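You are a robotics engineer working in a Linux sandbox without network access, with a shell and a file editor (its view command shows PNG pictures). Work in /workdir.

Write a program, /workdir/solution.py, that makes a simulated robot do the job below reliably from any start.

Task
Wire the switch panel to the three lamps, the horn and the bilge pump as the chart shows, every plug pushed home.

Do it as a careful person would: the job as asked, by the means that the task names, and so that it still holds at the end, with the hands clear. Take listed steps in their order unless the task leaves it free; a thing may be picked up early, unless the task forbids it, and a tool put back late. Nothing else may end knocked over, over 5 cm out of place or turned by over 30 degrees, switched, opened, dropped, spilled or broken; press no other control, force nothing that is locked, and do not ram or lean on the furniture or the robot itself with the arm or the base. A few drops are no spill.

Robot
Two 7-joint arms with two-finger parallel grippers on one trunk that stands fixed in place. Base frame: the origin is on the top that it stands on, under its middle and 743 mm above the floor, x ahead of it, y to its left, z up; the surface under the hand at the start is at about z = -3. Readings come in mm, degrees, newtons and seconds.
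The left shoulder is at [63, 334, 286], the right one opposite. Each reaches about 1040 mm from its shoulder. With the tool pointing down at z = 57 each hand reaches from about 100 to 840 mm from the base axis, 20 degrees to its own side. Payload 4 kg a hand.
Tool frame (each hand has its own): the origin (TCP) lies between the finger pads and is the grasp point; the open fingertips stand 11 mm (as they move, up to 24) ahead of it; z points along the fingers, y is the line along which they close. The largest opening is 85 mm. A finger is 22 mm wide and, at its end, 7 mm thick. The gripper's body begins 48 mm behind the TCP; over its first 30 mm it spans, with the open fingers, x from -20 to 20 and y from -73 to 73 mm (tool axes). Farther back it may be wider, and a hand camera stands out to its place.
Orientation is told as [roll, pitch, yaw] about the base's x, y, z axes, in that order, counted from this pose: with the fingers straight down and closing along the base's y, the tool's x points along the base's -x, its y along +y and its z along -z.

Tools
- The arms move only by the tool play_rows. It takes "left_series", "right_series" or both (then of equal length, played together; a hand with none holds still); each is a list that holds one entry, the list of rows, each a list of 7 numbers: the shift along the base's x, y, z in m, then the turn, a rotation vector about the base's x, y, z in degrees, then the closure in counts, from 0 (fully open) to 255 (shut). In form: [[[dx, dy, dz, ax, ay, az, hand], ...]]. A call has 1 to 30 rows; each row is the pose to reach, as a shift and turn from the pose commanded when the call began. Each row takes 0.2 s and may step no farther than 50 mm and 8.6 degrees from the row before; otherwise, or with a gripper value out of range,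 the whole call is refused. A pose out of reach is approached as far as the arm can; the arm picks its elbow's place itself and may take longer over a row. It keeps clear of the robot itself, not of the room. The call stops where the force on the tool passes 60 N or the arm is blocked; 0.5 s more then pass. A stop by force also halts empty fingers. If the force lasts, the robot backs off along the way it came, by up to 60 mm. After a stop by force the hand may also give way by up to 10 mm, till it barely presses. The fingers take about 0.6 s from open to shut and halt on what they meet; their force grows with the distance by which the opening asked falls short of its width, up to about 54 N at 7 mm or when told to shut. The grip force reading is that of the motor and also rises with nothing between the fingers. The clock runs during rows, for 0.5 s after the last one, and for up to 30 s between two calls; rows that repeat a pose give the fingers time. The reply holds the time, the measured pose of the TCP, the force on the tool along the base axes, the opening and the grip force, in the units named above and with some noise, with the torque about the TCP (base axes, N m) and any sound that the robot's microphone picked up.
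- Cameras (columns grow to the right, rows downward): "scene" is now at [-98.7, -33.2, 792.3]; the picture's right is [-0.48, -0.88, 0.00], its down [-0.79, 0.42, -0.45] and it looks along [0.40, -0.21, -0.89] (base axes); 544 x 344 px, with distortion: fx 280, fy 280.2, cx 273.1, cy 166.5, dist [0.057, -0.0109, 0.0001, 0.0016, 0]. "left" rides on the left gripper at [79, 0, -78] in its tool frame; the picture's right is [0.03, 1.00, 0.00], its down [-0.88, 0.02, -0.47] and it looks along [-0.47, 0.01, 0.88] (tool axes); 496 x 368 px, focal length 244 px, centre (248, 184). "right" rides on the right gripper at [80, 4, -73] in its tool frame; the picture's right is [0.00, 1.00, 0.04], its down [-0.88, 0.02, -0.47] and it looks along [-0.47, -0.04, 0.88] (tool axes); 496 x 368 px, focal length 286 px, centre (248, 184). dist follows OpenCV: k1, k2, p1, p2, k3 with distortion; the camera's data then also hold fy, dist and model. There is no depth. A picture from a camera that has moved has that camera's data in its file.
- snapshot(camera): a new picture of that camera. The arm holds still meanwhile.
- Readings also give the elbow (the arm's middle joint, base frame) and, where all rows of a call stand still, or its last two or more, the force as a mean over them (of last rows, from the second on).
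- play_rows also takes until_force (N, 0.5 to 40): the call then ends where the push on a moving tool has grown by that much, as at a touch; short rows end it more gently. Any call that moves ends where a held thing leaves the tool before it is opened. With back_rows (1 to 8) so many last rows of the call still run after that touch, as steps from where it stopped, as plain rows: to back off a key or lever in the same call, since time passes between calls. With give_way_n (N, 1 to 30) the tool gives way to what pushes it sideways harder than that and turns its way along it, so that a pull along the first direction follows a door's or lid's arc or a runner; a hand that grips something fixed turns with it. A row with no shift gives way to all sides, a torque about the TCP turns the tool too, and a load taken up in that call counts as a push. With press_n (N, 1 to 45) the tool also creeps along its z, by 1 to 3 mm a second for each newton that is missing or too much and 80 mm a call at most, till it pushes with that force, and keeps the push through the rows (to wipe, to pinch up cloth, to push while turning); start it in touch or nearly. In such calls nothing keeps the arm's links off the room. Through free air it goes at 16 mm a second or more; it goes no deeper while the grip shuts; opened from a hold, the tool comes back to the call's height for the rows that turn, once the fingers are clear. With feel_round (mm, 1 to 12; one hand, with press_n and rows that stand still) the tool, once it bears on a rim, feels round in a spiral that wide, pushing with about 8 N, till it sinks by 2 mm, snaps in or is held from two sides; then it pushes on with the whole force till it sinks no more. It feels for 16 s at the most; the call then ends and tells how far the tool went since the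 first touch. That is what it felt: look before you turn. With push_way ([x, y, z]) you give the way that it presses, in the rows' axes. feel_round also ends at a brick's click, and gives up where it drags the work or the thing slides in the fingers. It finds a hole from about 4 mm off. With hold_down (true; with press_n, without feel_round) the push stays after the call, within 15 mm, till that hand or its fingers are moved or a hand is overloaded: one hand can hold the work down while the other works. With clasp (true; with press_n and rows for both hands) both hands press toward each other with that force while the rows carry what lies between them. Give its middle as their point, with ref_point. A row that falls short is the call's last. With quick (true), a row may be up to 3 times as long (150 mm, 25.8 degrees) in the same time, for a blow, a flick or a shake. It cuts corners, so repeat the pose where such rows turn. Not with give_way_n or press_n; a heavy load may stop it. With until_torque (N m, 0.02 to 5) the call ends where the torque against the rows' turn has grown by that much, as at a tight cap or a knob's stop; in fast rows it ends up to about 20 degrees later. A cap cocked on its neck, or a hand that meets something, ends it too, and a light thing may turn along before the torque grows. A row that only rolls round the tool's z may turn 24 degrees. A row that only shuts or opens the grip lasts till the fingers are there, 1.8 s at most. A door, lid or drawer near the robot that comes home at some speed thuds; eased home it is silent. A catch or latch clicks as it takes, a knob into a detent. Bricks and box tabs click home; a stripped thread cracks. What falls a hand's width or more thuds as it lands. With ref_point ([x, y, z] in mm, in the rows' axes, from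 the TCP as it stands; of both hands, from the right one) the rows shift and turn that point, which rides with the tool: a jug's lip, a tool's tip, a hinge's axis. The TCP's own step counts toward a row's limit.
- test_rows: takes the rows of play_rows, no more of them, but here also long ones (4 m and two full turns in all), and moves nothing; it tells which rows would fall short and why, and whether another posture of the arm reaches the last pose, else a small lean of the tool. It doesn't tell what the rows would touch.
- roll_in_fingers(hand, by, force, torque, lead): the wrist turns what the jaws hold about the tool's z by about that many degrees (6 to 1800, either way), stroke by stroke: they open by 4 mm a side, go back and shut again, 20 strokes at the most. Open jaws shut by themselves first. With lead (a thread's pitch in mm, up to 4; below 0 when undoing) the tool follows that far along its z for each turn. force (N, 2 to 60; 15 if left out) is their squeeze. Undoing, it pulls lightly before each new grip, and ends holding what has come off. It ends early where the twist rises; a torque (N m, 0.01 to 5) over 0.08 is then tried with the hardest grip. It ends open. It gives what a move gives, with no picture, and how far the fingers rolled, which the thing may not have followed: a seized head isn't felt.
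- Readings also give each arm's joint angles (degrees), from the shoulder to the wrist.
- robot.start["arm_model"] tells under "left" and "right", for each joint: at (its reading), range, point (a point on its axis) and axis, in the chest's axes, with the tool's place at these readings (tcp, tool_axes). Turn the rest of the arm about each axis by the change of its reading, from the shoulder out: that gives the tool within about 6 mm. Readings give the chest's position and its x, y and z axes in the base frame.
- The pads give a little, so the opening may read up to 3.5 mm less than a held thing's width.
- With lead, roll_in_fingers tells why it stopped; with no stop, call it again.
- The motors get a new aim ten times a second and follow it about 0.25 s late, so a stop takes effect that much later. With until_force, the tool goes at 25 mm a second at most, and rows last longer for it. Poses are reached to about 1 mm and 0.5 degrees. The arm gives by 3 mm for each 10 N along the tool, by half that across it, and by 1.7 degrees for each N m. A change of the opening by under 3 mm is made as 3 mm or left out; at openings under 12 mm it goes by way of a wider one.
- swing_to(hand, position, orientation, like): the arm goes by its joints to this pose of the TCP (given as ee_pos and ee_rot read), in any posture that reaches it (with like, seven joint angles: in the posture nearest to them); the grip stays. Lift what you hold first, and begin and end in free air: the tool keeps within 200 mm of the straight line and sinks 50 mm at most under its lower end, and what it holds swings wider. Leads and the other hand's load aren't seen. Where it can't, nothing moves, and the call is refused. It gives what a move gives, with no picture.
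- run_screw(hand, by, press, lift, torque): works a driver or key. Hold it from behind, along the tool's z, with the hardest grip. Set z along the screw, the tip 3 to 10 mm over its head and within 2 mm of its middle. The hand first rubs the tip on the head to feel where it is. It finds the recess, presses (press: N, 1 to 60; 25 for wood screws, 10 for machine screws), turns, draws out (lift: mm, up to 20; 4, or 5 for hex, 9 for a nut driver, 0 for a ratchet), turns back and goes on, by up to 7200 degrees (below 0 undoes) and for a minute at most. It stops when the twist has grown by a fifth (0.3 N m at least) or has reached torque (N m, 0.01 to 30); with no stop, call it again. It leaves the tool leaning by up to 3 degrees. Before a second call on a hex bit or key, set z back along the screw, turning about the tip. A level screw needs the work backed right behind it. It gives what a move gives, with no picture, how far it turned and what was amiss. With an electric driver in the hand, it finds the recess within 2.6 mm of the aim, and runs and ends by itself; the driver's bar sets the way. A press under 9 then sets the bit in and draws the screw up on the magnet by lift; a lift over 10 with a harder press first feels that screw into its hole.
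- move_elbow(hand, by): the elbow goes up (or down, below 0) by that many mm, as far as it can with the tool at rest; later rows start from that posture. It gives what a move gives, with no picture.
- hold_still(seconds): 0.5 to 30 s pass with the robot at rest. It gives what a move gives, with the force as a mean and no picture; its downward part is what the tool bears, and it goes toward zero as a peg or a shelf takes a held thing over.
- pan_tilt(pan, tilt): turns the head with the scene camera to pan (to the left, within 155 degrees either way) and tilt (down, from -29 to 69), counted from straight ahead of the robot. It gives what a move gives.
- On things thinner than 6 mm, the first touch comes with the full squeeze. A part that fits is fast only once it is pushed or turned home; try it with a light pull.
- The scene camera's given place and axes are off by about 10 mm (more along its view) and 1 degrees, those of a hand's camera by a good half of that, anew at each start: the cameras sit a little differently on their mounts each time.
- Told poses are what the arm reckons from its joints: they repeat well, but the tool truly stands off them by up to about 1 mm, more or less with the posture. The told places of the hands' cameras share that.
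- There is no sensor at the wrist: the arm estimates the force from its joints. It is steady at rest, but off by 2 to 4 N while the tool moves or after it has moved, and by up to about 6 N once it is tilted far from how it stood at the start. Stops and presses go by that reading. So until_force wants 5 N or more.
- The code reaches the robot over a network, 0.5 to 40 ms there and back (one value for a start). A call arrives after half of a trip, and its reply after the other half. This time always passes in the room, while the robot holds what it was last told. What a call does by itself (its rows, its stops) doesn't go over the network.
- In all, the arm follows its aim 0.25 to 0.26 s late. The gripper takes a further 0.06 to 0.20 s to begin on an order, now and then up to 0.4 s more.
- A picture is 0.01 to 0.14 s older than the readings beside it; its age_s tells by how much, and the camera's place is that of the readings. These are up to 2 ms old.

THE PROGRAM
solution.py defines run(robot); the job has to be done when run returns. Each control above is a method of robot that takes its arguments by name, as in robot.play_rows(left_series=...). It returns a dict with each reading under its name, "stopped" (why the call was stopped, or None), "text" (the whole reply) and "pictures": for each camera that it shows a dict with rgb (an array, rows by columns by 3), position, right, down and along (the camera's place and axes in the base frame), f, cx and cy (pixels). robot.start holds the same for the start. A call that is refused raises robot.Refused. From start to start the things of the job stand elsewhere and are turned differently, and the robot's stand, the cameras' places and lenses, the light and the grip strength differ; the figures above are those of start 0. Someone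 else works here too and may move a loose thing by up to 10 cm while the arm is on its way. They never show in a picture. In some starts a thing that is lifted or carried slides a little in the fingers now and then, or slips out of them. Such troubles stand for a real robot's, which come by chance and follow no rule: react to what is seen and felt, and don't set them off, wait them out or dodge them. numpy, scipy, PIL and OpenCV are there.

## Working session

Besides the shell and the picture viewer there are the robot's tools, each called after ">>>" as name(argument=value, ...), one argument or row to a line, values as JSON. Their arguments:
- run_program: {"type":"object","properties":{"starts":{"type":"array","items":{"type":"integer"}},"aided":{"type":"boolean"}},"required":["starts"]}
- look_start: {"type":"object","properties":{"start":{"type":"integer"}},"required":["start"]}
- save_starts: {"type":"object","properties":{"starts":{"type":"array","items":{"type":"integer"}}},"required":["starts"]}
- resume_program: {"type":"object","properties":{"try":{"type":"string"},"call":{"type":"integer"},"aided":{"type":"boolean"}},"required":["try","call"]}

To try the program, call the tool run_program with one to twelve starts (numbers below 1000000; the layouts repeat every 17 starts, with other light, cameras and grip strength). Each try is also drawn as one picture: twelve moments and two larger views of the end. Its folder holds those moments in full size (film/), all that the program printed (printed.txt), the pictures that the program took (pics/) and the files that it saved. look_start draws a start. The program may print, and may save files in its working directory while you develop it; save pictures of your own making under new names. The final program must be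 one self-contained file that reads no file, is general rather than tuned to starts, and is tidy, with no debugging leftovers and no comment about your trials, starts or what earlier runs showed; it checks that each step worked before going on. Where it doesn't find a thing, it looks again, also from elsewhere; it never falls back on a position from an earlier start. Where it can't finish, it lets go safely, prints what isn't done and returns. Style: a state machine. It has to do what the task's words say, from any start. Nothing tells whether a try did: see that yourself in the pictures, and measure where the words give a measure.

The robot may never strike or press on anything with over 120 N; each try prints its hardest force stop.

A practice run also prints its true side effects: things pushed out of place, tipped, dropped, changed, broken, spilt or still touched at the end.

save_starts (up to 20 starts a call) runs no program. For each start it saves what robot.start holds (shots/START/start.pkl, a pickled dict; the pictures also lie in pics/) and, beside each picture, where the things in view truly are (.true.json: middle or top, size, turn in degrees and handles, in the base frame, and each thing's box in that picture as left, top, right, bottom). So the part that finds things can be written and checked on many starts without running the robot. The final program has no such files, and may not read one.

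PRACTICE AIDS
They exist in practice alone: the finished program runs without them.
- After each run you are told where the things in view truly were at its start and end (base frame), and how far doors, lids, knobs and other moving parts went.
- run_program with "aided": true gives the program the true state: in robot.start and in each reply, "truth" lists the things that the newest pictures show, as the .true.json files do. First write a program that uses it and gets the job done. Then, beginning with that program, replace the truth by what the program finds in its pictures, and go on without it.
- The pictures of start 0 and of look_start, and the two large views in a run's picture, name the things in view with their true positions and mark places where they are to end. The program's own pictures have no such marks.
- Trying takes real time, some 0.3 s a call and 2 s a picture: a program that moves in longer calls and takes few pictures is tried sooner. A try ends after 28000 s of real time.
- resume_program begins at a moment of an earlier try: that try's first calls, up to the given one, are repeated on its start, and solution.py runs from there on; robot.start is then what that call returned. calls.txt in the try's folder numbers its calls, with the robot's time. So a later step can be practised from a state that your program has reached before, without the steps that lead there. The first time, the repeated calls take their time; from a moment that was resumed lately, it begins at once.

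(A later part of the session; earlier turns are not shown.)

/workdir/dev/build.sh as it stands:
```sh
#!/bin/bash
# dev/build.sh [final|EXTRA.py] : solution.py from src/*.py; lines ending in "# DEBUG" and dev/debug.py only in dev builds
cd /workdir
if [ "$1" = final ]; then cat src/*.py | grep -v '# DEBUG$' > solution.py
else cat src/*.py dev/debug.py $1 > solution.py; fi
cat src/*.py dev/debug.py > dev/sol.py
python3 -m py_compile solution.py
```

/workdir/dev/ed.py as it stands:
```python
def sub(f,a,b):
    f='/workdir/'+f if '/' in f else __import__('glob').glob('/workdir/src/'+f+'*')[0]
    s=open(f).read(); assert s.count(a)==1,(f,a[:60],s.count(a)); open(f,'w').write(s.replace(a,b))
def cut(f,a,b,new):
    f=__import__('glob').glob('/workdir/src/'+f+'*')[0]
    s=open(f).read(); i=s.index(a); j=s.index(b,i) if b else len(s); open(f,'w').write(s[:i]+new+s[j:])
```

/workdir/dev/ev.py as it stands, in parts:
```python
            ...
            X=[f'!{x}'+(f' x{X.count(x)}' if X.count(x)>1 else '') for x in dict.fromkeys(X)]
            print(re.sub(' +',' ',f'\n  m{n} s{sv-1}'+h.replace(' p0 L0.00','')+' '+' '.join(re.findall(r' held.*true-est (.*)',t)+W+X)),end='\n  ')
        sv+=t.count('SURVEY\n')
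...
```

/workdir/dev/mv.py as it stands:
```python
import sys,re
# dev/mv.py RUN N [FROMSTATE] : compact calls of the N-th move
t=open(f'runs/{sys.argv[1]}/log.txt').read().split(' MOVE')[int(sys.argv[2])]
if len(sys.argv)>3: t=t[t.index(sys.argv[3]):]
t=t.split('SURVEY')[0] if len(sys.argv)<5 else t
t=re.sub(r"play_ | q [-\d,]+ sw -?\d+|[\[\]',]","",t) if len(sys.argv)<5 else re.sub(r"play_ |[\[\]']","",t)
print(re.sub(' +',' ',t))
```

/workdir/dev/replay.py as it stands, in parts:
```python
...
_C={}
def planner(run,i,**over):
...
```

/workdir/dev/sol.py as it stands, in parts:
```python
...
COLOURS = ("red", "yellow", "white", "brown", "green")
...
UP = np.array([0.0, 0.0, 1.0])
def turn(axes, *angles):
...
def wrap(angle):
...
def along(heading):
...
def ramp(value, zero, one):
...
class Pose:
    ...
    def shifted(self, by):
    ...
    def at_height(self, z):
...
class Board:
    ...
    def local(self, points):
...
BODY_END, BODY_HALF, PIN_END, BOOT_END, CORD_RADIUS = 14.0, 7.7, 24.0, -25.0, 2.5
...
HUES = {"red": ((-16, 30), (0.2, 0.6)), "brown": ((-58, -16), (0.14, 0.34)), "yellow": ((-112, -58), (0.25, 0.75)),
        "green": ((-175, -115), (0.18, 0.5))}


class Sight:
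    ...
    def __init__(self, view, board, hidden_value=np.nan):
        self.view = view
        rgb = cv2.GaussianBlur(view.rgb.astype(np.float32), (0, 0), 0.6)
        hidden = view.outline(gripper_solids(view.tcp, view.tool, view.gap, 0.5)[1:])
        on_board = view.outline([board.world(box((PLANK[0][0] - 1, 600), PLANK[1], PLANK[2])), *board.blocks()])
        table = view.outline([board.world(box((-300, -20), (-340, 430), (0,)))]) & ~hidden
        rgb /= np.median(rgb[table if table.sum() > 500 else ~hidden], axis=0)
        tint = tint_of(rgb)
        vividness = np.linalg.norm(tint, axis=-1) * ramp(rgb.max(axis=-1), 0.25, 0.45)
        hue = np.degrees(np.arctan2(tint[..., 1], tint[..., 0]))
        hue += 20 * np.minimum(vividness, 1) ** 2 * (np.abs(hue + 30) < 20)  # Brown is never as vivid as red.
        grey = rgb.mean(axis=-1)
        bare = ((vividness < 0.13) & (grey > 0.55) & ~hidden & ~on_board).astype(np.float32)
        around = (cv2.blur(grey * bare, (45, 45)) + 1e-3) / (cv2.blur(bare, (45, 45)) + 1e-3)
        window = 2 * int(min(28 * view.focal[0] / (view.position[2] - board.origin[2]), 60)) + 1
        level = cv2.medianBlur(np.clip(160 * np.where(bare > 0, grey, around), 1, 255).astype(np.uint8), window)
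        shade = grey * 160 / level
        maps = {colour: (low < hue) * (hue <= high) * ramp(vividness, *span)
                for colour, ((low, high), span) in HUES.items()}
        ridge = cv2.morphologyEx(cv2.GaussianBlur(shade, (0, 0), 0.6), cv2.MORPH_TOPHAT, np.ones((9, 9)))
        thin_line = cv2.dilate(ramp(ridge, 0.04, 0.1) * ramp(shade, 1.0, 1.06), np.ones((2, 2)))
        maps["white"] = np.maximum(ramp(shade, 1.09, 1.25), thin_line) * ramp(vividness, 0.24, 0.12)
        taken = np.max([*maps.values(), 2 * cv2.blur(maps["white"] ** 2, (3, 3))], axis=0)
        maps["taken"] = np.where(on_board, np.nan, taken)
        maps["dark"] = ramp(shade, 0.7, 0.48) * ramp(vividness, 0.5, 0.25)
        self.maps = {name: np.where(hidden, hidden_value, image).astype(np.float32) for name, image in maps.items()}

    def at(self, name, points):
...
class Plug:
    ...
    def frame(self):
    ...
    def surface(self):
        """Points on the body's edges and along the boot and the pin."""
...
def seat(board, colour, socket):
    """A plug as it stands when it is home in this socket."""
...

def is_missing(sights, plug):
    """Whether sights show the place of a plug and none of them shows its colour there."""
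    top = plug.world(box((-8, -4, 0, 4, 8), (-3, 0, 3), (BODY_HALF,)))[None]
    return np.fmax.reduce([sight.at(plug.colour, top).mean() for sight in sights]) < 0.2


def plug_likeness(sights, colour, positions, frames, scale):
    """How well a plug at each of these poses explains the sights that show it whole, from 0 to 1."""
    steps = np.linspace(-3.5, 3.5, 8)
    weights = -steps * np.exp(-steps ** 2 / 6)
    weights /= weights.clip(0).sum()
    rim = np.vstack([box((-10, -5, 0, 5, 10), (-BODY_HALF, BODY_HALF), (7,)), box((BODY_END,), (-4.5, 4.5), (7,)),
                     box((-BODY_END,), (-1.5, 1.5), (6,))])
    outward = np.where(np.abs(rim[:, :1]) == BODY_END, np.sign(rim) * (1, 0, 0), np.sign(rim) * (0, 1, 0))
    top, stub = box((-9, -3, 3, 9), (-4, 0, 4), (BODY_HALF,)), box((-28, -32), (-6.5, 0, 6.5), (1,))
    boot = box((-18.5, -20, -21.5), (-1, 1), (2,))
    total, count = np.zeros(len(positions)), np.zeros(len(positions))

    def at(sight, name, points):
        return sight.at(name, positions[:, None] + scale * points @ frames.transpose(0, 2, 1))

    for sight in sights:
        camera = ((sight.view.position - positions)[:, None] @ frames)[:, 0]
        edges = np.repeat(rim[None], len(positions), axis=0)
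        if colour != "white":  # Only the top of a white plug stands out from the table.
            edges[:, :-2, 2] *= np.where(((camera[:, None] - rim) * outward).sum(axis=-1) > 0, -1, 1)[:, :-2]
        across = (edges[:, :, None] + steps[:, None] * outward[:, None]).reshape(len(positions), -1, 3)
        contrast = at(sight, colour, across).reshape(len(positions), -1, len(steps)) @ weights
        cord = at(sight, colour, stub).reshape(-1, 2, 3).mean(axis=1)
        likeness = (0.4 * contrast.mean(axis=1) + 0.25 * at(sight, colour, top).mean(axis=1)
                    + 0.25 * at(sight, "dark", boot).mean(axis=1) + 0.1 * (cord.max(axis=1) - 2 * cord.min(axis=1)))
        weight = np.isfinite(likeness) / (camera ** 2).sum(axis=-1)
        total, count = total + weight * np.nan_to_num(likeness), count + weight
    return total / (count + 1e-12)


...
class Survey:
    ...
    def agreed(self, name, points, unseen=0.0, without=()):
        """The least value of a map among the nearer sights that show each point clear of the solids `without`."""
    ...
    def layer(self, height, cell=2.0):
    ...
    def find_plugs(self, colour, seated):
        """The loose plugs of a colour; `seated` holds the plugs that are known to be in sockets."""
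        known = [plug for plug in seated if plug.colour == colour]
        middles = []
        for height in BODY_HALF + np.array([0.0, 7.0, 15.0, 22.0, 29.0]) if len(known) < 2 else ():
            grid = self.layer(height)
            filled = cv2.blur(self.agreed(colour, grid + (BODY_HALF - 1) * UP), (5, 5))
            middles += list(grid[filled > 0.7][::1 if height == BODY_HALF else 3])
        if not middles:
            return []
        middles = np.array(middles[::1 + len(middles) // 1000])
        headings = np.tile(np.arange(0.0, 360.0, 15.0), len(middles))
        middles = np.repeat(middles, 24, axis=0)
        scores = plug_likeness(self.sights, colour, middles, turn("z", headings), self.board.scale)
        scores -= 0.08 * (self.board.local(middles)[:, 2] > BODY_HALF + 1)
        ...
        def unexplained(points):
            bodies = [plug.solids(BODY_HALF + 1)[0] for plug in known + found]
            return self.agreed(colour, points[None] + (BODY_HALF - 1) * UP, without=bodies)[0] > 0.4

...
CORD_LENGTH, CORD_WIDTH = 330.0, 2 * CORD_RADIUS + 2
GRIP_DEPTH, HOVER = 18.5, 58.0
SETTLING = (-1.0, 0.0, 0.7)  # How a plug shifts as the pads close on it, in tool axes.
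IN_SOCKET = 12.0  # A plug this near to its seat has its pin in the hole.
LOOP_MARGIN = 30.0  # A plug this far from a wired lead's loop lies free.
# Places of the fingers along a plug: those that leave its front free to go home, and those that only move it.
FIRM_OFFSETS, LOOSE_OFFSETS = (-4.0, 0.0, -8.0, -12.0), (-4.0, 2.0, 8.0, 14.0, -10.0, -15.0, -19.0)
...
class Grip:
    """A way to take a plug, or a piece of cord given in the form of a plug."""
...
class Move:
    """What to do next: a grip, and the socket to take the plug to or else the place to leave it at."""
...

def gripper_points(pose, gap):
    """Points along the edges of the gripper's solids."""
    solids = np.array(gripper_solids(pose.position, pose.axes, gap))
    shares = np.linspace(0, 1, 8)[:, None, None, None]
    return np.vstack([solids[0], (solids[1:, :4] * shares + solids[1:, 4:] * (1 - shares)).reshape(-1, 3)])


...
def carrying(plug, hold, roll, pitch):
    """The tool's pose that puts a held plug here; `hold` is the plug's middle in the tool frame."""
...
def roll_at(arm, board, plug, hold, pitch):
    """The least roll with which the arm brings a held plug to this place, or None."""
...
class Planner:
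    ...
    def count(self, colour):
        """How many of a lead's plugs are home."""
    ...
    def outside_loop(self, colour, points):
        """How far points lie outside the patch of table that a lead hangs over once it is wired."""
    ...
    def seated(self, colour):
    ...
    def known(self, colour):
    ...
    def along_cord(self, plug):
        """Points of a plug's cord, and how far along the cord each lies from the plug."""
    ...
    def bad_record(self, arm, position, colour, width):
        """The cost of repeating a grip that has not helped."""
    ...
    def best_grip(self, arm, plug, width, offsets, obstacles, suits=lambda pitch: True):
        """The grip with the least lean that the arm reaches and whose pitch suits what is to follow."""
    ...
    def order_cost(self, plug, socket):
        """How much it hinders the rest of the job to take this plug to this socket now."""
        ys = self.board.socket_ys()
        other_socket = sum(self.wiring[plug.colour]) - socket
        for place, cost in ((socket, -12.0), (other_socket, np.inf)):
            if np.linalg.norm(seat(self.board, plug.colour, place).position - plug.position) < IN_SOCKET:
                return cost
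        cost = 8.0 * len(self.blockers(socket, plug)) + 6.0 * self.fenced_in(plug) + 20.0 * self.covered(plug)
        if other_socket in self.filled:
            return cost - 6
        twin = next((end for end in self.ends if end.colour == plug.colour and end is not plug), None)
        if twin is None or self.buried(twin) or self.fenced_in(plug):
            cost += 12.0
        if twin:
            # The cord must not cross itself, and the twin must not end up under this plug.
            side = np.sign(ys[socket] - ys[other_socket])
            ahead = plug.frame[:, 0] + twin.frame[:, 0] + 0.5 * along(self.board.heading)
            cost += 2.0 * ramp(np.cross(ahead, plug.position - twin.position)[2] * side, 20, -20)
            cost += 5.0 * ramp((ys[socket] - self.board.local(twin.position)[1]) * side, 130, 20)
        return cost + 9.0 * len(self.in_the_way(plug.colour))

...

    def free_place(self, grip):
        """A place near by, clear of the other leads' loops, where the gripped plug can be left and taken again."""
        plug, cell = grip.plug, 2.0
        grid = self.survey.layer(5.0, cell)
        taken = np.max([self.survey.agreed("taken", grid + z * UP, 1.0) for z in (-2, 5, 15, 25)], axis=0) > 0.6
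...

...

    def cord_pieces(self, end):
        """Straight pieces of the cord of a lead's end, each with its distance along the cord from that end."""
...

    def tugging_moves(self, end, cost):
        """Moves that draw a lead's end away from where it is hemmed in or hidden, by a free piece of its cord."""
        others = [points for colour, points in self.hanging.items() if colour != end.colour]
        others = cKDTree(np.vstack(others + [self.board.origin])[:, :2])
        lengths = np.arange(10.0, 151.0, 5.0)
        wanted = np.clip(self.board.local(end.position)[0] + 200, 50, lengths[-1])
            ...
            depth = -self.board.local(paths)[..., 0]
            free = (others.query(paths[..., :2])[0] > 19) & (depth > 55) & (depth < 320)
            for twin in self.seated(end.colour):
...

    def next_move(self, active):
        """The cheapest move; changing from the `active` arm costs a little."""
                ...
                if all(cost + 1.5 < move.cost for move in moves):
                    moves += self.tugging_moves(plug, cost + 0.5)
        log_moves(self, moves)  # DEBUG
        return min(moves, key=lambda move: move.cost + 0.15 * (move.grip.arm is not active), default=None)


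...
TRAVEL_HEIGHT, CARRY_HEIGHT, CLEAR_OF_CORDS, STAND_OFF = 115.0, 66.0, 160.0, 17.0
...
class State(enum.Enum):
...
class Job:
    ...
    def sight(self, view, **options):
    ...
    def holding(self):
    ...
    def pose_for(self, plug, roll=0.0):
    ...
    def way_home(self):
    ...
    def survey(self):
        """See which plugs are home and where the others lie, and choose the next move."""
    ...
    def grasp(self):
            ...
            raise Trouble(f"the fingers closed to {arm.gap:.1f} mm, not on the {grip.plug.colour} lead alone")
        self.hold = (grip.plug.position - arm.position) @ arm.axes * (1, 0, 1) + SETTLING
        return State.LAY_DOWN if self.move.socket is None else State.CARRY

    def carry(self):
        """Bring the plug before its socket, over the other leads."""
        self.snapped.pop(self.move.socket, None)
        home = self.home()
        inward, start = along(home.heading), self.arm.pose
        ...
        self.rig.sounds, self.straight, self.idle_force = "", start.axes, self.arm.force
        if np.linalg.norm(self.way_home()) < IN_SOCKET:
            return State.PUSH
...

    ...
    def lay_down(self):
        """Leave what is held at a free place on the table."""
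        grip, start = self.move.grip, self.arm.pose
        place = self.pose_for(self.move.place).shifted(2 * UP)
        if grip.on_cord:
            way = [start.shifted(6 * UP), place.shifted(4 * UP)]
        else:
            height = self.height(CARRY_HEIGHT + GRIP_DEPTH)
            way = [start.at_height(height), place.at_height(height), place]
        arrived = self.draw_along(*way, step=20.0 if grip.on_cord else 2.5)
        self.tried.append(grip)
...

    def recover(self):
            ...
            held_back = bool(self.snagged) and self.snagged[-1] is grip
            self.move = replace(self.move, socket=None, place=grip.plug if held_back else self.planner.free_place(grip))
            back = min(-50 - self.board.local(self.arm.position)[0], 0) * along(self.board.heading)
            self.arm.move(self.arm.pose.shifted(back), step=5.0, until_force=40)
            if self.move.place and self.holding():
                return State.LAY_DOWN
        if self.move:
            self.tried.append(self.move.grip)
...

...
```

```bash
cd /workdir && cat > /tmp/e3.py <<'EOF'
import sys; sys.path.insert(0,'dev')
from ed import *
cut('60','    def free_place(','    def cord_pieces(','''    @functools.cached_property
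    def taken(self):
        """The points of the table that are under a lead or out of sight."""
        grid = self.survey.layer(5.0)
        return grid[np.max([self.survey.agreed("taken", grid + z * UP, 1.0) for z in (-2, 5, 15, 25)], axis=0) > 0.6]

    def place_costs(self, plug, places):
        """How badly each place suits for leaving a plug: it should be near, free and clear of the others' loops."""
        cord, ways = self.along_cord(plug)
        half = np.vstack([cord[ways < CORD_LENGTH / 2], plug.surface()])
        twins = [twin for twin in self.known(plug.colour) if np.linalg.norm(twin.position - plug.position) > 10]
        own = np.vstack([half, cord] + [twin.surface() for twin in twins])
        others, staying = (self.taken[distance_to(points, self.taken) > 9] for points in (own, half))
        shifts, depth = places - plug.position, -self.board.local(places)[:, 0]
        way = np.linalg.norm(shifts @ turn("z", self.board.heading) * (1, 1.6, 0), axis=1)
        crossings = (distance_to(others, half[::1 + len(half) // 40, None] + shifts) < 9).mean(axis=0)
        costs = (way / 120 + 4 * (way < 35) + 8 * ramp(depth, 130, 55) + 2 * ramp(depth, 220, 320)
                 + 5 * ramp(distance_to(staying, places), 32, 12) + 1.5 * ramp(crossings, 0, 0.1))
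        for colour in set(COLOURS) - {plug.colour}:
            costs += (5 + self.count(colour)) * ramp(self.outside_loop(colour, places), 2 * LOOP_MARGIN, LOOP_MARGIN)
        for twin in twins:
            away = plug.frame[:, 1] * np.sign((plug.position - twin.position) @ plug.frame[:, 1])
            costs += 2 * ramp((places - twin.position) @ away, 60, 0) * (self.count(plug.colour) == 0)
            costs += 8 * ramp(np.linalg.norm(places - twin.boot, axis=1), CORD_LENGTH - 90, CORD_LENGTH - 40)
        return costs

    def setting_aside(self, grip):
        """The move that leaves a gripped plug where it can be taken again with ease, or None."""
        places = self.survey.layer(BODY_HALF * self.board.scale, 8.0).reshape(-1, 3)
        costs = self.place_costs(grip.plug, places)
        headings = self.board.heading + np.arange(-45.0, 46.0, 15.0)
        costs = costs[:, None] + np.abs(wrap(headings - grip.plug.heading)) / 90
        for best, turned in zip(*np.unravel_index(np.argsort(costs, axis=None)[:4000], costs.shape)):
            place = Plug(grip.plug.colour, places[best], headings[turned])
            pose = carrying(place, grip.hold, 0, grip.pose.pitch - grip.plug.pitch)
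            if all(map(grip.arm.reaches, [pose] + [Pose(pose.position, pose.heading + by) for by in (-12, 12)])):
                return Move(costs[best, turned], grip, place=place)
        return None

    def shifting_moves(self, plug, obstacles, cost):
        for arm in self.arms:
            grip = self.best_grip(arm, plug, 2 * BODY_HALF * self.board.scale, LOOSE_OFFSETS, obstacles)
            move = grip and self.setting_aside(grip)
            if move:
                yield replace(move, cost=cost + 0.7 * grip.cost + 0.5 * (move.cost - 1.5))

''')
sub('60','''def gripper_points(''','''def distance_to(points, places):
    """How far each place is from the nearest of the points, as seen from above."""
    return cKDTree(points[:, :2]).query(places[..., :2])[0]


def gripper_points(''')
sub('60','''        others = cKDTree(np.vstack(others + [self.board.origin])[:, :2])
''','''        others = np.vstack(others + [self.board.origin])
''')
sub('60','others.query(paths[..., :2])[0] > 19','distance_to(others, paths) > 19')
sub('70','''            self.move = replace(self.move, socket=None, place=grip.plug if held_back else self.planner.free_place(grip))
''','''            self.move = not held_back and self.planner.setting_aside(grip) or Move(0.0, grip, place=grip.plug)
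''')
sub('70','if self.move.place and self.holding():','if self.holding():')
sub('50','''        maps["white"] = np.maximum(ramp(shade, 1.09, 1.25), thin_line) * ramp(vividness, 0.24, 0.12)
''','''        maps["bright"] = ramp(shade, 1.09, 1.25) * ramp(vividness, 0.24, 0.12)
        maps["white"] = np.maximum(maps["bright"], thin_line * ramp(vividness, 0.24, 0.12))
''')
sub('50','2 * cv2.blur(maps["white"] ** 2, (3, 3))','2 * cv2.blur(maps["bright"] ** 2, (3, 3))')
sub('50','''def plug_likeness(sights, colour, positions, frames, scale):
    """How well a plug at each of these poses explains the sights that show it whole, from 0 to 1."""
''','''def plug_likeness(sights, colour, positions, frames, scale):
    """How well a plug at each of these poses explains the sights that show it whole, from 0 to 1."""
    body = BODY_MAPS[colour]
''')
sub('50','contrast = at(sight, colour, across)','contrast = at(sight, body, across)')
sub('50','0.25 * at(sight, colour, top)','0.25 * at(sight, body, top)')
sub('50','self.agreed(colour, grid + (BODY_HALF - 1) * UP)','self.agreed(BODY_MAPS[colour], grid + (BODY_HALF - 1) * UP)')
sub('50','self.agreed(colour, points[None] + (BODY_HALF - 1) * UP','self.agreed(BODY_MAPS[colour], points[None] + (BODY_HALF - 1) * UP')
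sub('50','sight.at(plug.colour, top).mean()','sight.at(BODY_MAPS[plug.colour], top).mean()')
sub('50','''        "green": ((-175, -115), (0.18, 0.5))}
''','''        "green": ((-175, -115), (0.18, 0.5))}
BODY_MAPS = {colour: "bright" if colour == "white" else colour for colour in COLOURS}
''')
EOF
python3 /tmp/e3.py && dev/build.sh && python3 dev/replay.py 021_start{170,171,172,173,175,181,182,183,185,186}:0 2>&1 | cut -c1-150 | sed 's/ p0 L0.00//g' | awk 'NR%3!=0' | paste - -
```

```text
021_start170:0 3.6s [] 10	    4.4 l w(-75,-21,8 h41 p0 L0.91) w15 a-4 g29 r0 p0 c0.6 -> w(-222,-20,8 h45)
021_start171:0 1.1s [] 10	    3.9 l g(-78,71,8 h-4 p0 L0.88) w16 a-4 g30 r0 p0 c0.5 -> g(-206,68,8 h0)
021_start172:0 0.8s [] 9	    3.2 l g(-98,145,8 h39 p0 L0.89) w15 a-4 g29 r0 p0 c0.7 -> g(-206,148,8 h45)
021_start173:0 2.1s [] 10	    4.8 l w(-150,-120,8 h0 p0 L0.88) w16 a-4 g30 r0 p0 c0.7 -> w(-222,-124,8 h0)
021_start175:0 5.3s [] 10	    5.0 l w(-103,-126,8 h-21 p0 L0.93) w15 a-4 g29 r0 p0 c0.7 -> w(-222,-124,8 h-15)
021_start181:0 3.7s [] 10	    4.2 r y(-77,276,8 h-8 p0 L0.80) w15 a-4 g29 r0 p0 c0.7 -> y(-174,276,8 h-15)
021_start182:0 2.0s [] 10	    5.4 r w(-92,-84,2 h-14) w7 a0 g21 r0 p0 c0.6 -> w(-242,-86,2 h-14)
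021_start183:0 3.4s [] 10	    4.3 r y(-96,378,7 h14 p0 L0.82) w15 a-4 g29 r0 p0 c0.7 -> y(-134,460,8 h15)
021_start185:0 2.1s [] 10	    4.4 l g(-109,79,2 h-0) w7 a0 g21 r0 p0 c0.6 -> g(-241,30,2 h-0)
021_start186:0 2.1s [] 10	    4.9 r w(-107,-111,8 h-2 p0 L0.87) w15 a-4 g29 r0 p0 c0.5 -> w(-222,-68,8 h0)
```

```bash
cd /workdir && cat > /tmp/e4.py <<'EOF'
import sys; sys.path.insert(0,'dev')
from ed import *
sub('60','''    def next_move(self, active):''','''    def unplugging_moves(self, colour, cost):
        """Moves that take a half-wired lead off the board again, so that it can be freed."""
        width, hold = 2 * BODY_HALF * self.board.scale, np.array([FIRM_OFFSETS[0], 0, GRIP_DEPTH])
        for plug, arm in itertools.product(self.seated(colour), self.arms):
            roll = roll_at(arm, self.board, plug, hold, 0)
            if roll is not None:
                grip = Grip(arm, plug, carrying(plug, hold, roll, 0), width + 12, 0.0, width)
                move = self.setting_aside(grip)
                if move:
                    record = self.bad_record(arm, grip.pose.position, colour, width)
                    yield replace(move, cost=cost + abs(roll) / 25 + record / 2)

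    def next_move(self, active):''')
sub('60','''                    moves += self.tugging_moves(plug, cost + 0.5)
''','''                    moves += self.tugging_moves(plug, cost + 0.5)
                    moves += self.unplugging_moves(plug.colour, cost + 8.0)
''')
sub('70','''            back = min(-50 - self.board.local(self.arm.position)[0], 0) * along(self.board.heading)
            self.arm.move(self.arm.pose.shifted(back), step=5.0, until_force=40)
            if self.holding():
                return State.LAY_DOWN
''','''            return State.LAY_DOWN
''')
sub('70','''        grip, start = self.move.grip, self.arm.pose
        place = self.pose_for(self.move.place).shifted(2 * UP)
        if grip.on_cord:
            way = [start.shifted(6 * UP), place.shifted(4 * UP)]
        else:
            height = self.height(CARRY_HEIGHT + GRIP_DEPTH)
            way = [start.at_height(height), place.at_height(height), place]
''','''        grip, arm = self.move.grip, self.arm
        place = self.pose_for(self.move.place).shifted(2 * UP)
        if grip.on_cord:
            way = [arm.pose.shifted(6 * UP), place.shifted(4 * UP)]
        else:
            back = min(-50 - self.board.local(arm.position)[0], 0) * along(self.board.heading)
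            if back.any():
                arm.move(arm.pose.shifted(back), step=5.0, until_force=40)
            height = self.height(CARRY_HEIGHT + GRIP_DEPTH)
            way = [arm.pose.at_height(height), place.at_height(height), place]
''')
sub('70','''        self.hold = (grip.plug.position - arm.position) @ arm.axes * (1, 0, 1) + SETTLING
''','''        self.hold = (grip.plug.position - arm.position) @ arm.axes * (1, 0, 1) + SETTLING
        self.snapped = {socket: colour for socket, colour in self.snapped.items()
                        if socket != self.move.socket and not sits_in(self.board, grip.plug, socket)}
''')
sub('70','''        self.snapped.pop(self.move.socket, None)
''','')
sub('70','if np.linalg.norm(self.way_home()) < IN_SOCKET:','if sits_in(self.board, self.move.grip.plug, self.move.socket):')
sub('60','if np.linalg.norm(seat(self.board, plug.colour, place).position - plug.position) < IN_SOCKET:','if sits_in(self.board, plug, place):')
sub('60','''IN_SOCKET = 12.0  # A plug this near to its seat has its pin in the hole.
''','')
sub('50','''def is_missing(''','''def sits_in(board, plug, socket):
    """Whether a plug is so near to its seat that its pin is in the hole."""
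    return np.linalg.norm(seat(board, plug.colour, socket).position - plug.position) < 12


def is_missing(''')
EOF
python3 /tmp/e4.py && dev/build.sh && python3 dev/replay.py 021_start183:12 021_start181:{10,12} 021_start172:14 2>&1 | cut -c1-150 | sed 's/ p0 L0.00//g' | awk 'NR%3!=0' | paste - -
```

```text
021_start183:12 1.1s [0, 1, 2, 3, 4, 5, 7, 8, 9] 0	    5.5 r y(-14,47,35 h0) w15 a-4 g27 r0 p0 c0.0 -> y(-206,44,8 h0)
021_start181:10 1.2s [0, 1, 2, 3, 4, 6, 7, 8, 9] 0	    5.5 r r(-14,95,36 h0) w15 a-4 g27 r0 p0 c0.0 -> r(-206,92,8 h0)
021_start181:12 1.2s [0, 1, 2, 3, 4, 6, 7, 8, 9] 0	    5.5 r r(-14,95,36 h0) w15 a-4 g27 r0 p0 c0.0 -> r(-206,92,8 h0)
021_start172:14 1.2s [0, 1, 2, 3, 4, 5, 6, 8, 9] 0	    6.5 l w(-14,0,37 h0) w15 a-4 g27 r0 p0 c0.0 -> w(-198,44,8 h0)
```

>>> run_program(
  starts=[198,200,190,199],
)

```text
start 198: the program ran to its end; ended at 872 s after 544 calls; force stops 0; side effects: none; picture: runs/022_start198/film.png
truly, at the start (base frame, mm): red lead middle [205.0, 127.0, -4.0]; red plug middle [243.0, 216.0, 1.0], turned -43.0 degrees; red plug middle [282.0, 200.0, 1.0], turned -22.0 degrees; yellow lead middle [250.0, 368.0, -4.0]; yellow plug middle [346.0, 368.0, 1.0], turned -113.0 degrees; yellow plug middle [347.0, 312.0, 1.0], turned -103.0 degrees; white lead middle [196.0, -58.0, -2.0]; white plug middle [289.0, -14.0, 1.0], turned -91.0 degrees; white plug middle [306.0, -98.0, 1.0], turned -94.0 degrees; brown lead middle [124.0, -206.0, -4.0]; brown plug middle [212.0, -172.0, 1.0], turned -86.0 degrees; brown plug middle [233.0, -198.0, 1.0], turned -76.0 degrees; green lead middle [255.0, 19.0, -4.0]; green plug middle [377.0, -4.0, 1.0], turned -110.0 degrees; green plug middle [303.0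, -70.0, 1.0], turned -124.0 degrees; wiring chart middle [647.0, 35.0, 143.0], turned -91.0 degrees
truly, at the end (base frame, mm): red lead middle [338.0, 272.0, 17.0]; red plug middle [415.0, 407.0, 30.0], turned -93.0 degrees; red plug middle [398.0, 127.0, 29.0], turned -94.0 degrees; yellow lead middle [319.0, 204.0, 16.0]; yellow plug middle [410.0, 317.0, 29.0], turned -93.0 degrees; yellow plug middle [395.0, 81.0, 29.0], turned -95.0 degrees; white lead middle [307.0, 137.0, 11.0]; white plug middle [404.0, 227.0, 30.0], turned -92.0 degrees; white plug middle [392.0, 33.0, 30.0], turned -95.0 degrees; brown lead middle [288.0, -82.0, 11.0]; brown plug middle [390.0, -15.0, 29.0], turned -92.0 degrees; brown plug middle [381.0, -162.0, 30.0], turned -94.0 degrees; green lead middle [290.0, -153.0, 11.0]; green plug middle [387.0, -62.0, 30.0], turned -93.0 degrees; green plug middle [375.0, -256.0, 29.0], turned -95.0 degrees
All five leads are wired.

start 200: the program ran to its end; ended at 819 s after 504 calls; force stops 0; side effects: none; picture: runs/022_start200/film.png
truly, at the start (base frame, mm): red lead middle [208.0, 39.0, 0.0]; red plug middle [238.0, 147.0, 4.0], turned -43.0 degrees; red plug middle [343.0, 32.0, 4.0], turned -90.0 degrees; yellow lead middle [187.0, 216.0, 0.0]; yellow plug middle [275.0, 283.0, 4.0], turned -74.0 degrees; yellow plug middle [295.0, 147.0, 4.0], turned -117.0 degrees; white lead middle [260.0, -162.0, 0.0]; white plug middle [366.0, -176.0, 4.0], turned -112.0 degrees; white plug middle [334.0, -239.0, 4.0], turned -124.0 degrees; brown lead middle [256.0, -387.0, 0.0]; brown plug middle [318.0, -303.0, 4.0], turned -64.0 degrees; brown plug middle [383.0, -400.0, 4.0], turned -84.0 degrees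; green lead middle [236.0, -65.0, 0.0]; green plug middle [330.0, -55.0, 4.0], turned -113.0 degrees; green plug middle [340.0, -94.0, 4.0], turned -87.0 degrees; wiring chart middle [638.0, -8.0, 148.0], turned -86.0 degrees
truly, at the end (base frame, mm): red lead middle [303.0, 140.0, 19.0]; red plug middle [363.0, 284.0, 33.0], turned -85.0 degrees; red plug middle [379.0, 3.0, 33.0], turned -87.0 degrees; yellow lead middle [291.0, 71.0, 20.0]; yellow plug middle [368.0, 194.0, 33.0], turned -86.0 degrees; yellow plug middle [381.0, -43.0, 33.0], turned -89.0 degrees; white lead middle [287.0, 3.0, 15.0]; white plug middle [373.0, 104.0, 33.0], turned -86.0 degrees; white plug middle [383.0, -90.0, 33.0], turned -88.0 degrees; brown lead middle [295.0, -216.0, 15.0]; brown plug middle [387.0, -137.0, 33.0], turned -86.0 degrees; brown plug middle [396.0, -285.0, 33.0], turned -87.0 degrees; green lead middle [303.0, -288.0, 18.0]; green plug middle [389.0, -184.0, 33.0], turned -86.0 degrees; green plug middle [401.0, -380.0, 33.0], turned -87.0 degrees
All five leads are wired.

start 190: the program ran to its end; ended at 766 s after 493 calls; force stops 0; side effects: none; picture: runs/022_start190/film.png
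truly, at the start (base frame, mm): red lead middle [139.0, 136.0, -5.0]; red plug middle [264.0, 147.0, 0.0], turned -97.0 degrees; red plug middle [183.0, 22.0, 0.0], turned -141.0 degrees; yellow lead middle [273.0, 64.0, -5.0]; yellow plug middle [355.0, 145.0, 0.0], turned -51.0 degrees; yellow plug middle [370.0, 77.0, 0.0], turned -60.0 degrees; white lead middle [162.0, -172.0, -5.0]; white plug middle [269.0, -138.0, 0.0], turned -89.0 degrees; white plug middle [260.0, -214.0, 0.0], turned -86.0 degrees; brown lead middle [267.0, -317.0, -4.0]; brown plug middle [333.0, -232.0, 0.0], turned -58.0 degrees; brown plug middle [382.0, -310.0, 0.0], turned -86.0 degrees; green lead middle [263.0, 17.0, -3.0]; green plug middle [370.0, 8.0, 0.0], turned -104.0 degrees; green plug middle [353.0, -30.0, 0.0], turned -99.0 degrees; wiring chart middle [638.0, -38.0, 146.0], turned -85.0 degrees
truly, at the end (base frame, mm): red lead middle [305.0, 146.0, 17.0]; red plug middle [370.0, 287.0, 30.0], turned -87.0 degrees; red plug middle [383.0, 12.0, 30.0], turned -88.0 degrees; yellow lead middle [296.0, 77.0, 9.0]; yellow plug middle [374.0, 197.0, 30.0], turned -87.0 degrees; yellow plug middle [385.0, -37.0, 29.0], turned -90.0 degrees; white lead middle [291.0, 7.0, 11.0]; white plug middle [378.0, 107.0, 29.0], turned -86.0 degrees; white plug middle [388.0, -87.0, 29.0], turned -87.0 degrees; brown lead middle [296.0, -219.0, 12.0]; brown plug middle [390.0, -137.0, 29.0], turned -86.0 degrees; brown plug middle [397.0, -282.0, 29.0], turned -88.0 degrees; green lead middle [304.0, -286.0, 11.0]; green plug middle [393.0, -186.0, 30.0], turned -87.0 degrees; green plug middle [402.0, -377.0, 30.0], turned -87.0 degrees
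All five leads are wired.

start 199: the program ran to its end; ended at 935 s after 566 calls; force stops 0; side effects: none; picture: runs/022_start199/film.png
truly, at the start (base frame, mm): red lead middle [209.0, 173.0, -3.0]; red plug middle [299.0, 136.0, 1.0], turned -130.0 degrees; red plug middle [292.0, 110.0, 1.0], turned -112.0 degrees; yellow lead middle [273.0, 265.0, -3.0]; yellow plug middle [363.0, 349.0, 1.0], turned -58.0 degrees; yellow plug middle [379.0, 223.0, 1.0], turned -91.0 degrees; white lead middle [286.0, -126.0, -3.0]; white plug middle [380.0, -107.0, 1.0], turned -98.0 degrees; white plug middle [392.0, -135.0, 1.0], turned -81.0 degrees; brown lead middle [208.0, -238.0, -3.0]; brown plug middle [310.0, -203.0, 1.0], turned -86.0 degrees; brown plug middle [305.0, -239.0, 1.0], turned -69.0 degrees; green lead middle [292.0, 74.0, -3.0]; green plug middle [399.0, 119.0, 1.0], turned -100.0 degrees; green plug middle [376.0, 61.0, 1.0], turned -105.0 degrees; wiring chart middle [666.0, 65.0, 147.0], turned -91.0 degrees
truly, at the end (base frame, mm): red lead middle [351.0, 216.0, 22.0]; red plug middle [415.0, 79.0, 30.0], turned -92.0 degrees; red plug middle [420.0, 357.0, 30.0], turned -88.0 degrees; yellow lead middle [336.0, 149.0, 11.0]; yellow plug middle [419.0, 268.0, 30.0], turned -91.0 degrees; yellow plug middle [415.0, 31.0, 30.0], turned -91.0 degrees; white lead middle [324.0, 82.0, 12.0]; white plug middle [417.0, 178.0, 30.0], turned -91.0 degrees; white plug middle [414.0, -17.0, 30.0], turned -91.0 degrees; brown lead middle [314.0, -136.0, 12.0]; brown plug middle [413.0, -65.0, 30.0], turned -91.0 degrees; brown plug middle [409.0, -212.0, 30.0], turned -92.0 degrees; green lead middle [323.0, -224.0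, 15.0]; green plug middle [412.0, -113.0, 30.0], turned -91.0 degrees; green plug middle [408.0, -307.0, 30.0], turned -92.0 degrees
All five leads are wired.
```

```bash
cd /workdir; mkdir -p old/v5 && cp -r src solution.py old/v5/; python3 dev/ev.py 022 | grep -v '^ *$' | cut -c1-200 | sed 's/ L0\.[0-9]*//g'
```

```text
==022_start190 
 m1 s0 4.8 l w(-150,-121,8 h1 p0) w16 a-4 g30 r0 p0 c0.7 -> w(-222,-124,8 h0) 
 m2 s1 3.7 l w(-168,-56,8 h-7 p0) w16 a-4 g30 r0 p0 c0.6 -> w(-222,-52,8 h0) 
  b3 b8 g9 g4 
 m7 s6 3.0 r r(-129,240,9 h-9 p-3) w16 a-4 g30 r0 p-3 c0.6 -> r(-198,260,8 h-15) 
  y1 y6 r0 r5 w7 w2 
==022_start198 
 m1 s0 4.2 r y(-77,277,8 h-10 p0) w15 a-4 g29 r0 p0 c0.7 -> y(-174,276,8 h-15) 
 m2 s1 3.5 l y(-118,325,8 h-20 p0) w15 a-4 g29 r0 p5 c0.7 -> y(-134,436,8 h-15) 
  r5 r0 w7 w2 y1 y6 
 m9 s8 4.1 l b(-161,-240,8 h15 p0) w15 a-4 g25 r0 p0 c1.3 -> b(-134,-356,8 h15) !fingers met something on the way down
 m10 s9 4.6 l g(-97,-105,8 h-57 p0) w15 a-4 g29 r0 p0 c0.6 -> g(-214,-52,8 h-45) 
  b3 b8 g9 
 m14 s13 -4.9 l g(-123,-77,7 h69 p0) w15 a-4 g27 r0 p0 c1.1 -> 4 !fingers met something on the way down
  g4 
==022_start199 
 m1 s0 4.8 l r(-182,140,2 h-16) w7 a0 g21 r0 p0 c0.5 -> r(-242,116,2 h-16) 
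 m2 s1 5.4 l g(-55,78,8 h-10 p0) w15 a-4 g29 r0 p0 c0.6 -> g(-206,28,8 h-15) 
 m3 s2 3.8 r r(-146,151,8 h-25 p0) w15 a-4 g29 r0 p0 c0.6 -> r(-206,172,8 h-30) 
  y1 y6 
 m6 s5 2.3 l r(-192,135,8 h-33 p0) w15 a-4 g25 r-4 p0 c2.3 -> 5 !fingers met something on the way down
  r5 
 m8 s7 0.4 r r(-97,367,9 h14) w7 a0 g21 r4 p-5 c1.0 -> r(-210,269,9 h14) 
 m9 s8 3.6 r g(-171,76,8 h-14 p0) w15 a-4 g29 r0 p0 c0.6 -> g(-206,92,8 h-15) 
  w7 w2 b3 b8 g9 g4 
 m16 s15 3.7 l r(-88,407,2 h-50) w7 a0 g21 r0 p0 c3.5 -> r(-165,535,2 h-50) 
  r0 
==022_start200 
 m1 s0 4.1 r y(-104,379,7 h14 p0) w15 a-4 g29 r0 p0 c0.7 -> y(-134,436,7 h15) 
 m2 s1 3.8 r y(-94,249,7 h-29 p0) w15 a-4 g29 r0 p0 c0.6 -> y(-174,276,7 h-30) 
  r0 r5 
 m5 s4 4.3 r g(-67,38,7 h-24 p0) w15 a-4 g29 r0 p0 c0.6 -> g(-206,132,7 h-30) 
 m6 s5 2.8 r g(-167,69,7 h-6 p0) w15 a-4 g29 r0 p0 c0.5 -> g(-206,68,7 h0) 
  w7 w2 y1 y6 b3 b8 g9 g4 
```

```bash
cd /workdir; python3 dev/top.py 022_start199:0,3,5,7,8,15 022_start198:2,8,13 022_start200:2,6 022_start190:2; grep -E '^ plugs' runs/022_start199/log.txt | sed -n '6,9p;16,17p' | cut -c1-200 | sed 's/ p0//g'
```

```text
 plugs r(-192,135,8 h-33 L0.86) r(-209,112,8 h-22 L0.85) w(-48,-91,8 h-7 L0.93) w(-36,-119,8 h10 L0.92) b(-121,-225,8 h19 L0.88) b(-117,-188,8 h5 L0.86) g(-172,74,8 h-14 L0.81) g(
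 plugs r(-191,135,8 h-33 L0.86) r(-210,108,8 h-22 p-1 L0.84) w(-36,-119,8 h9 L0.90) w(-48,-91,8 h-8 L0.88) b(-121,-225,8 h19 L0.87) b(-116,-188,8 h5 L0.87) g(-170,74,8 h-14 p-1 L0.78) g
 plugs r(-34,350,8 h-40 L0.85) w(-36,-119,8 h9 L0.92) w(-49,-91,8 h-8 L0.92) b(-123,-225,8 h20 L0.86) b(-118,-188,9 h4 L0.85) g(-172,74,8 h-15 L0.81) g(-206,25,8 h-19 L0.81)
 plugs r(-25,355,8 h-31 L0.84) w(-48,-90,8 h-6 L0.80) w(-36,-118,8 h9 L0.79) b(-120,-224,8 h19 L0.76) b(-116,-188,8 h1 L0.72) g(-171,76,8 h-14 L0.81) g(-206,27,8 h-18 L0.76)
 plugs r(-25,356,8 h-32 L0.83)
 plugs r(-161,486,8 h53 L0.83)
```

View /workdir/view/sv.png

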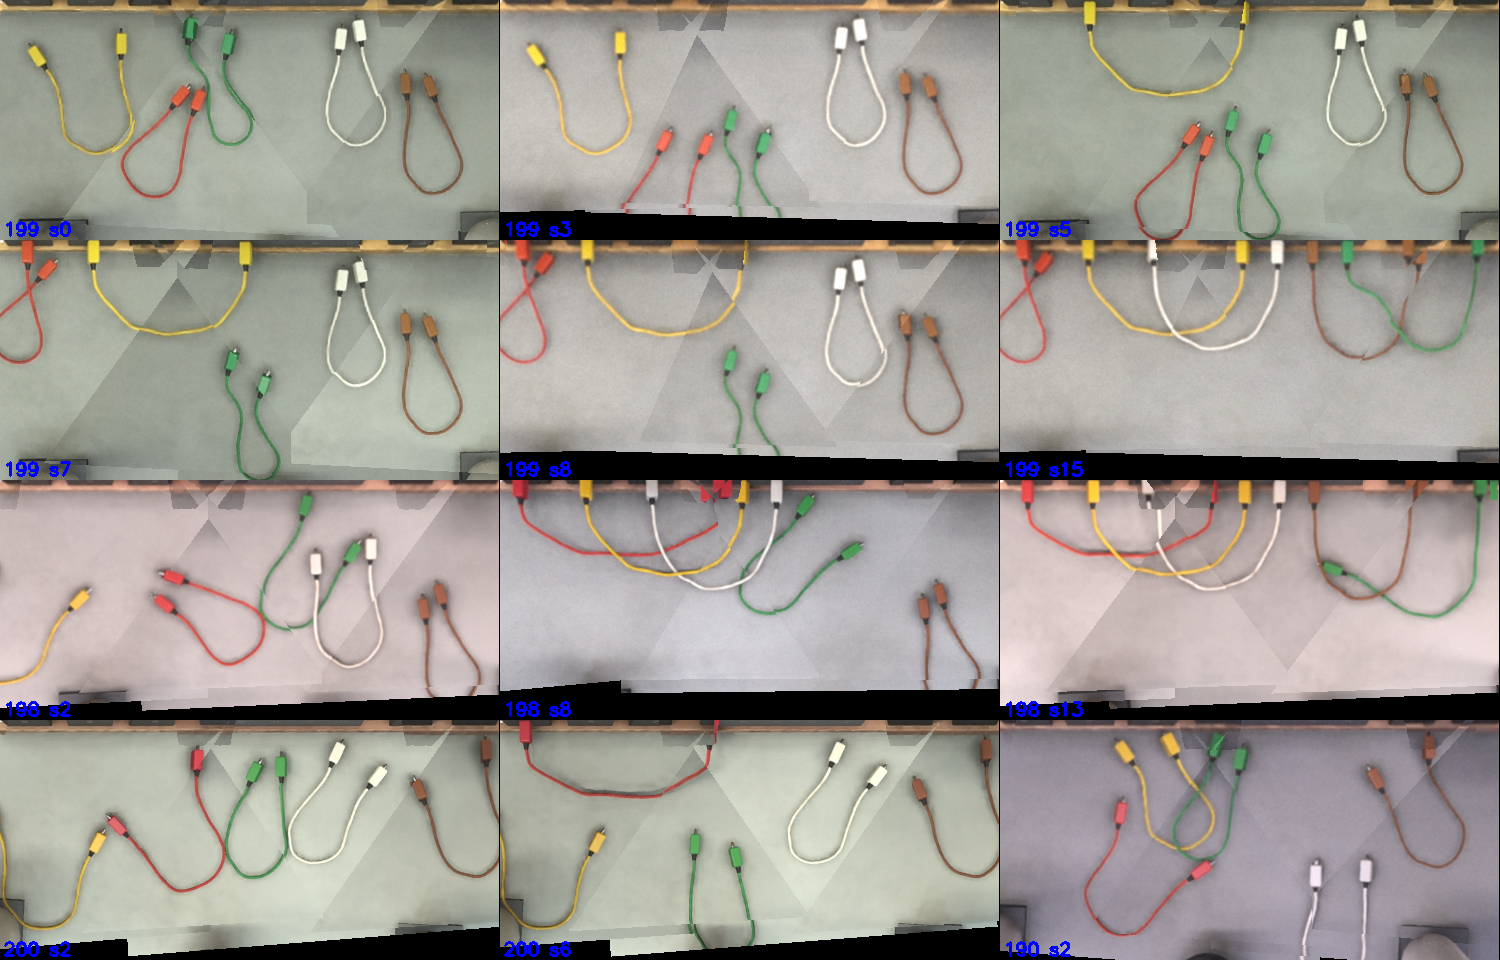

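```bash
cd /workdir && cat dev/sv.py | head -20; for a in "022_start199 6" "022_start199 7" "022_start198 9" "022_start198 14" "022_start199 8"; do echo "== $a"; python3 dev/mv.py $a | sed -n '/ fit/,/SURVEY\|FIND_HOLE/p' | cut -c1-190 | sed -e 's/ q [-0-9,]* sw [0-9]*//' | head -12; done
```

```text
import sys; sys.path.insert(0,'dev')
from sol import *
# dev/sv.py RUN:TAG:INDEX[:views] ... -> view/sv.png (turned so that the board is at the top)
I=[];C={}
for a in sys.argv[1:]:
    r,tag,i,*w=a.split(':');C.setdefault(r,None);C[r]=C[r] or kept('runs/'+r);k=[k for k in C[r] if k['tag']==tag][int(i)]
    V=sorted(k['views'],key=lambda v:-k['board'].local(v.position)[1]) if 'views' in k else [k['view']]
    I+=[V[int(j)].rgb[::-1,::-1] for j in (w[0] if w else range(len(V)))]
n=3 if len(I)>4 or len(I)==3 else min(2,len(I));I+=[0*I[0]]*(-len(I)%n)
cv2.imwrite('view/sv.png',np.vstack([np.hstack(I[j:j+n]) for j in range(0,len(I),n)])[...,::-1])
== 022_start199 6
 fit r(-1921368 h-32 p0 L0.87) 
 #218 t356.2 l 240.1 130.0 70.6 -4.1 -0.1 -33.0 F -1.0 0.6 2.0 g 25.2 
 #219 t359.1 l 238.8 127.1 25.1 -4.1 -0.1 -33.0 F 0.8 0.0 1.1 g 25.2 until_force stopped in row 10 (left hand): the force on the tool changed by as much as was asked; the commanded pose now 
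TROUBLE the fingers met something on the way down
RECOVER
 #220 t360.2 l 238.8 127.1 25.0 -4.1 -0.1 -33.0 F 0.8 -0.3 0.5 g 34.4 
 #221 t363.1 l 241.5 130.2 82.9 -4.1 -0.2 -33.0 F -1.1 1.9 -0.2 g 34.0 until_force 

== 022_start199 7
 fit r(-2091098 h-22 p-1 L0.88) 
 #234 t378.6 l 216.2 96.3 70.7 -0.1 -0.8 -23.2 F 0.1 1.0 0.7 g 27.4 
 #235 t381.2 l 217.6 95.6 20.3 -0.1 -0.9 -22.8 F -1.0 0.1 1.0 g 26.6 until_force 
 #236 t382.3 l 217.6 95.6 20.2 -0.1 -0.9 -22.8 F -1.0 0.1 1.0 g 15.2 
CARRY
 #237 t385.9 l 217.4 95.3 78.4 -0.1 -0.9 -22.8 F -0.9 0.8 -1.0 g 15.2 until_force 
 #238 t386.6 l 217.8 96.7 78.5 -0.1 -0.9 -22.8 F -0.1 0.6 -2.0 g 15.2 until_force 
 #239 t399.0 l 355.6 359.9 77.6 0.1 0.2 -1.2 F 0.0 1.1 -0.3 g 15.2 until_force 
 #240 t401.3 l 401.0 358.1 78.0 0.1 0.2 -1.3 F -0.6 0.2 1.7 g 15.2 until_force 
 #241 t403.0 l 400.4 358.0 49.5 0.1 0.2 -1.3 F -1.2 1.0 0.5 g 15.2 until_force 
 held -4.6 0. 19.2 seen dx -1.0 L0.70 
FIND_HOLE
== 022_start198 9
 fit b(-162-2408 h15 p0 L0.92) 
 #344 t559.4 l 229.1 -200.9 70.3 0.2 0.1 12.0 F 0.1 0.8 1.6 g 25.2 
 #345 t562.2 l 228.5 -201.6 25.9 0.3 0.1 12.0 F -0.9 -0.4 3.1 g 24.8 until_force stopped in row 10 (left hand): the force on the tool changed by as much as was asked; the commanded pose now 
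TROUBLE the fingers met something on the way down
RECOVER
 #346 t563.3 l 228.6 -201.1 25.8 0.3 0.1 12.0 F -0.5 0.4 1.5 g 34.0 
 #347 t566.1 l 229.1 -200.8 83.8 0.2 0.1 12.0 F -0.1 -0.1 -1.2 g 34.0 until_force 

== 022_start198 14
 fit g(-123-788 h69 p0 L0.89) 
 #490 t793.0 l 280.3 -41.4 74.5 0.0 -0.2 66.0 F -0.1 1.6 0.5 g 26.5 
 #491 t795.9 l 280.9 -42.1 27.9 0.0 -0.1 66.0 F -1.0 0.7 0.4 g 26.5 until_force stopped in row 10 (left hand): the force on the tool changed by as much as was asked; the commanded pose now l
TROUBLE the fingers met something on the way down
RECOVER
 #492 t797.0 l 280.8 -42.1 27.9 0.0 -0.1 66.0 F -1.0 0.8 0.3 g 35.5 
 #493 t799.8 l 280.5 -42.0 85.4 0.0 -0.1 66.1 F -0.7 0.0 -0.8 g 35.5 until_force 

== 022_start199 8
 fit r(-983699 h14 p0 L1.00) 
 #271 t448.0 r 333.1 347.7 70.4 4.0 -4.9 12.1 F -0.7 0.3 -0.8 g 21.1 
 #272 t450.6 r 337.0 351.2 20.4 4.0 -4.9 12.6 F -0.8 1.4 1.1 g 21.1 until_force 
 #273 t451.9 r 337.2 351.2 21.5 4.0 -4.9 12.6 F -0.6 1.3 0.1 g 3.0 
LAY_DOWN
 #274 t452.7 r 336.6 352.0 27.0 3.9 -4.8 12.6 F -0.4 -0.5 -2.6 g 3.0 until_force 
 #275 t454.2 r 336.4 340.6 29.1 3.7 -5.6 11.7 F 2.0 2.0 -1.0 g 3.0 until_force stopped in row 2 (right hand): the force on the tool changed by as much as was asked; the commanded pose now l 
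 #276 t455.3 r 334.3 341.5 29.3 3.7 -5.6 11.7 F 0.5 0.0 -0.5 g 14.8 
 #277 t462.2 r 320.9 328.2 188.6 3.7 -5.6 11.7 F 0.5 0.6 -2.4 g 14.8 until_force 
```

```bash
cd /workdir && python3 dev/sv.py 022_start199:close:5 022_start199:close:6 022_start199:held:2
```

```text
(no output)
```

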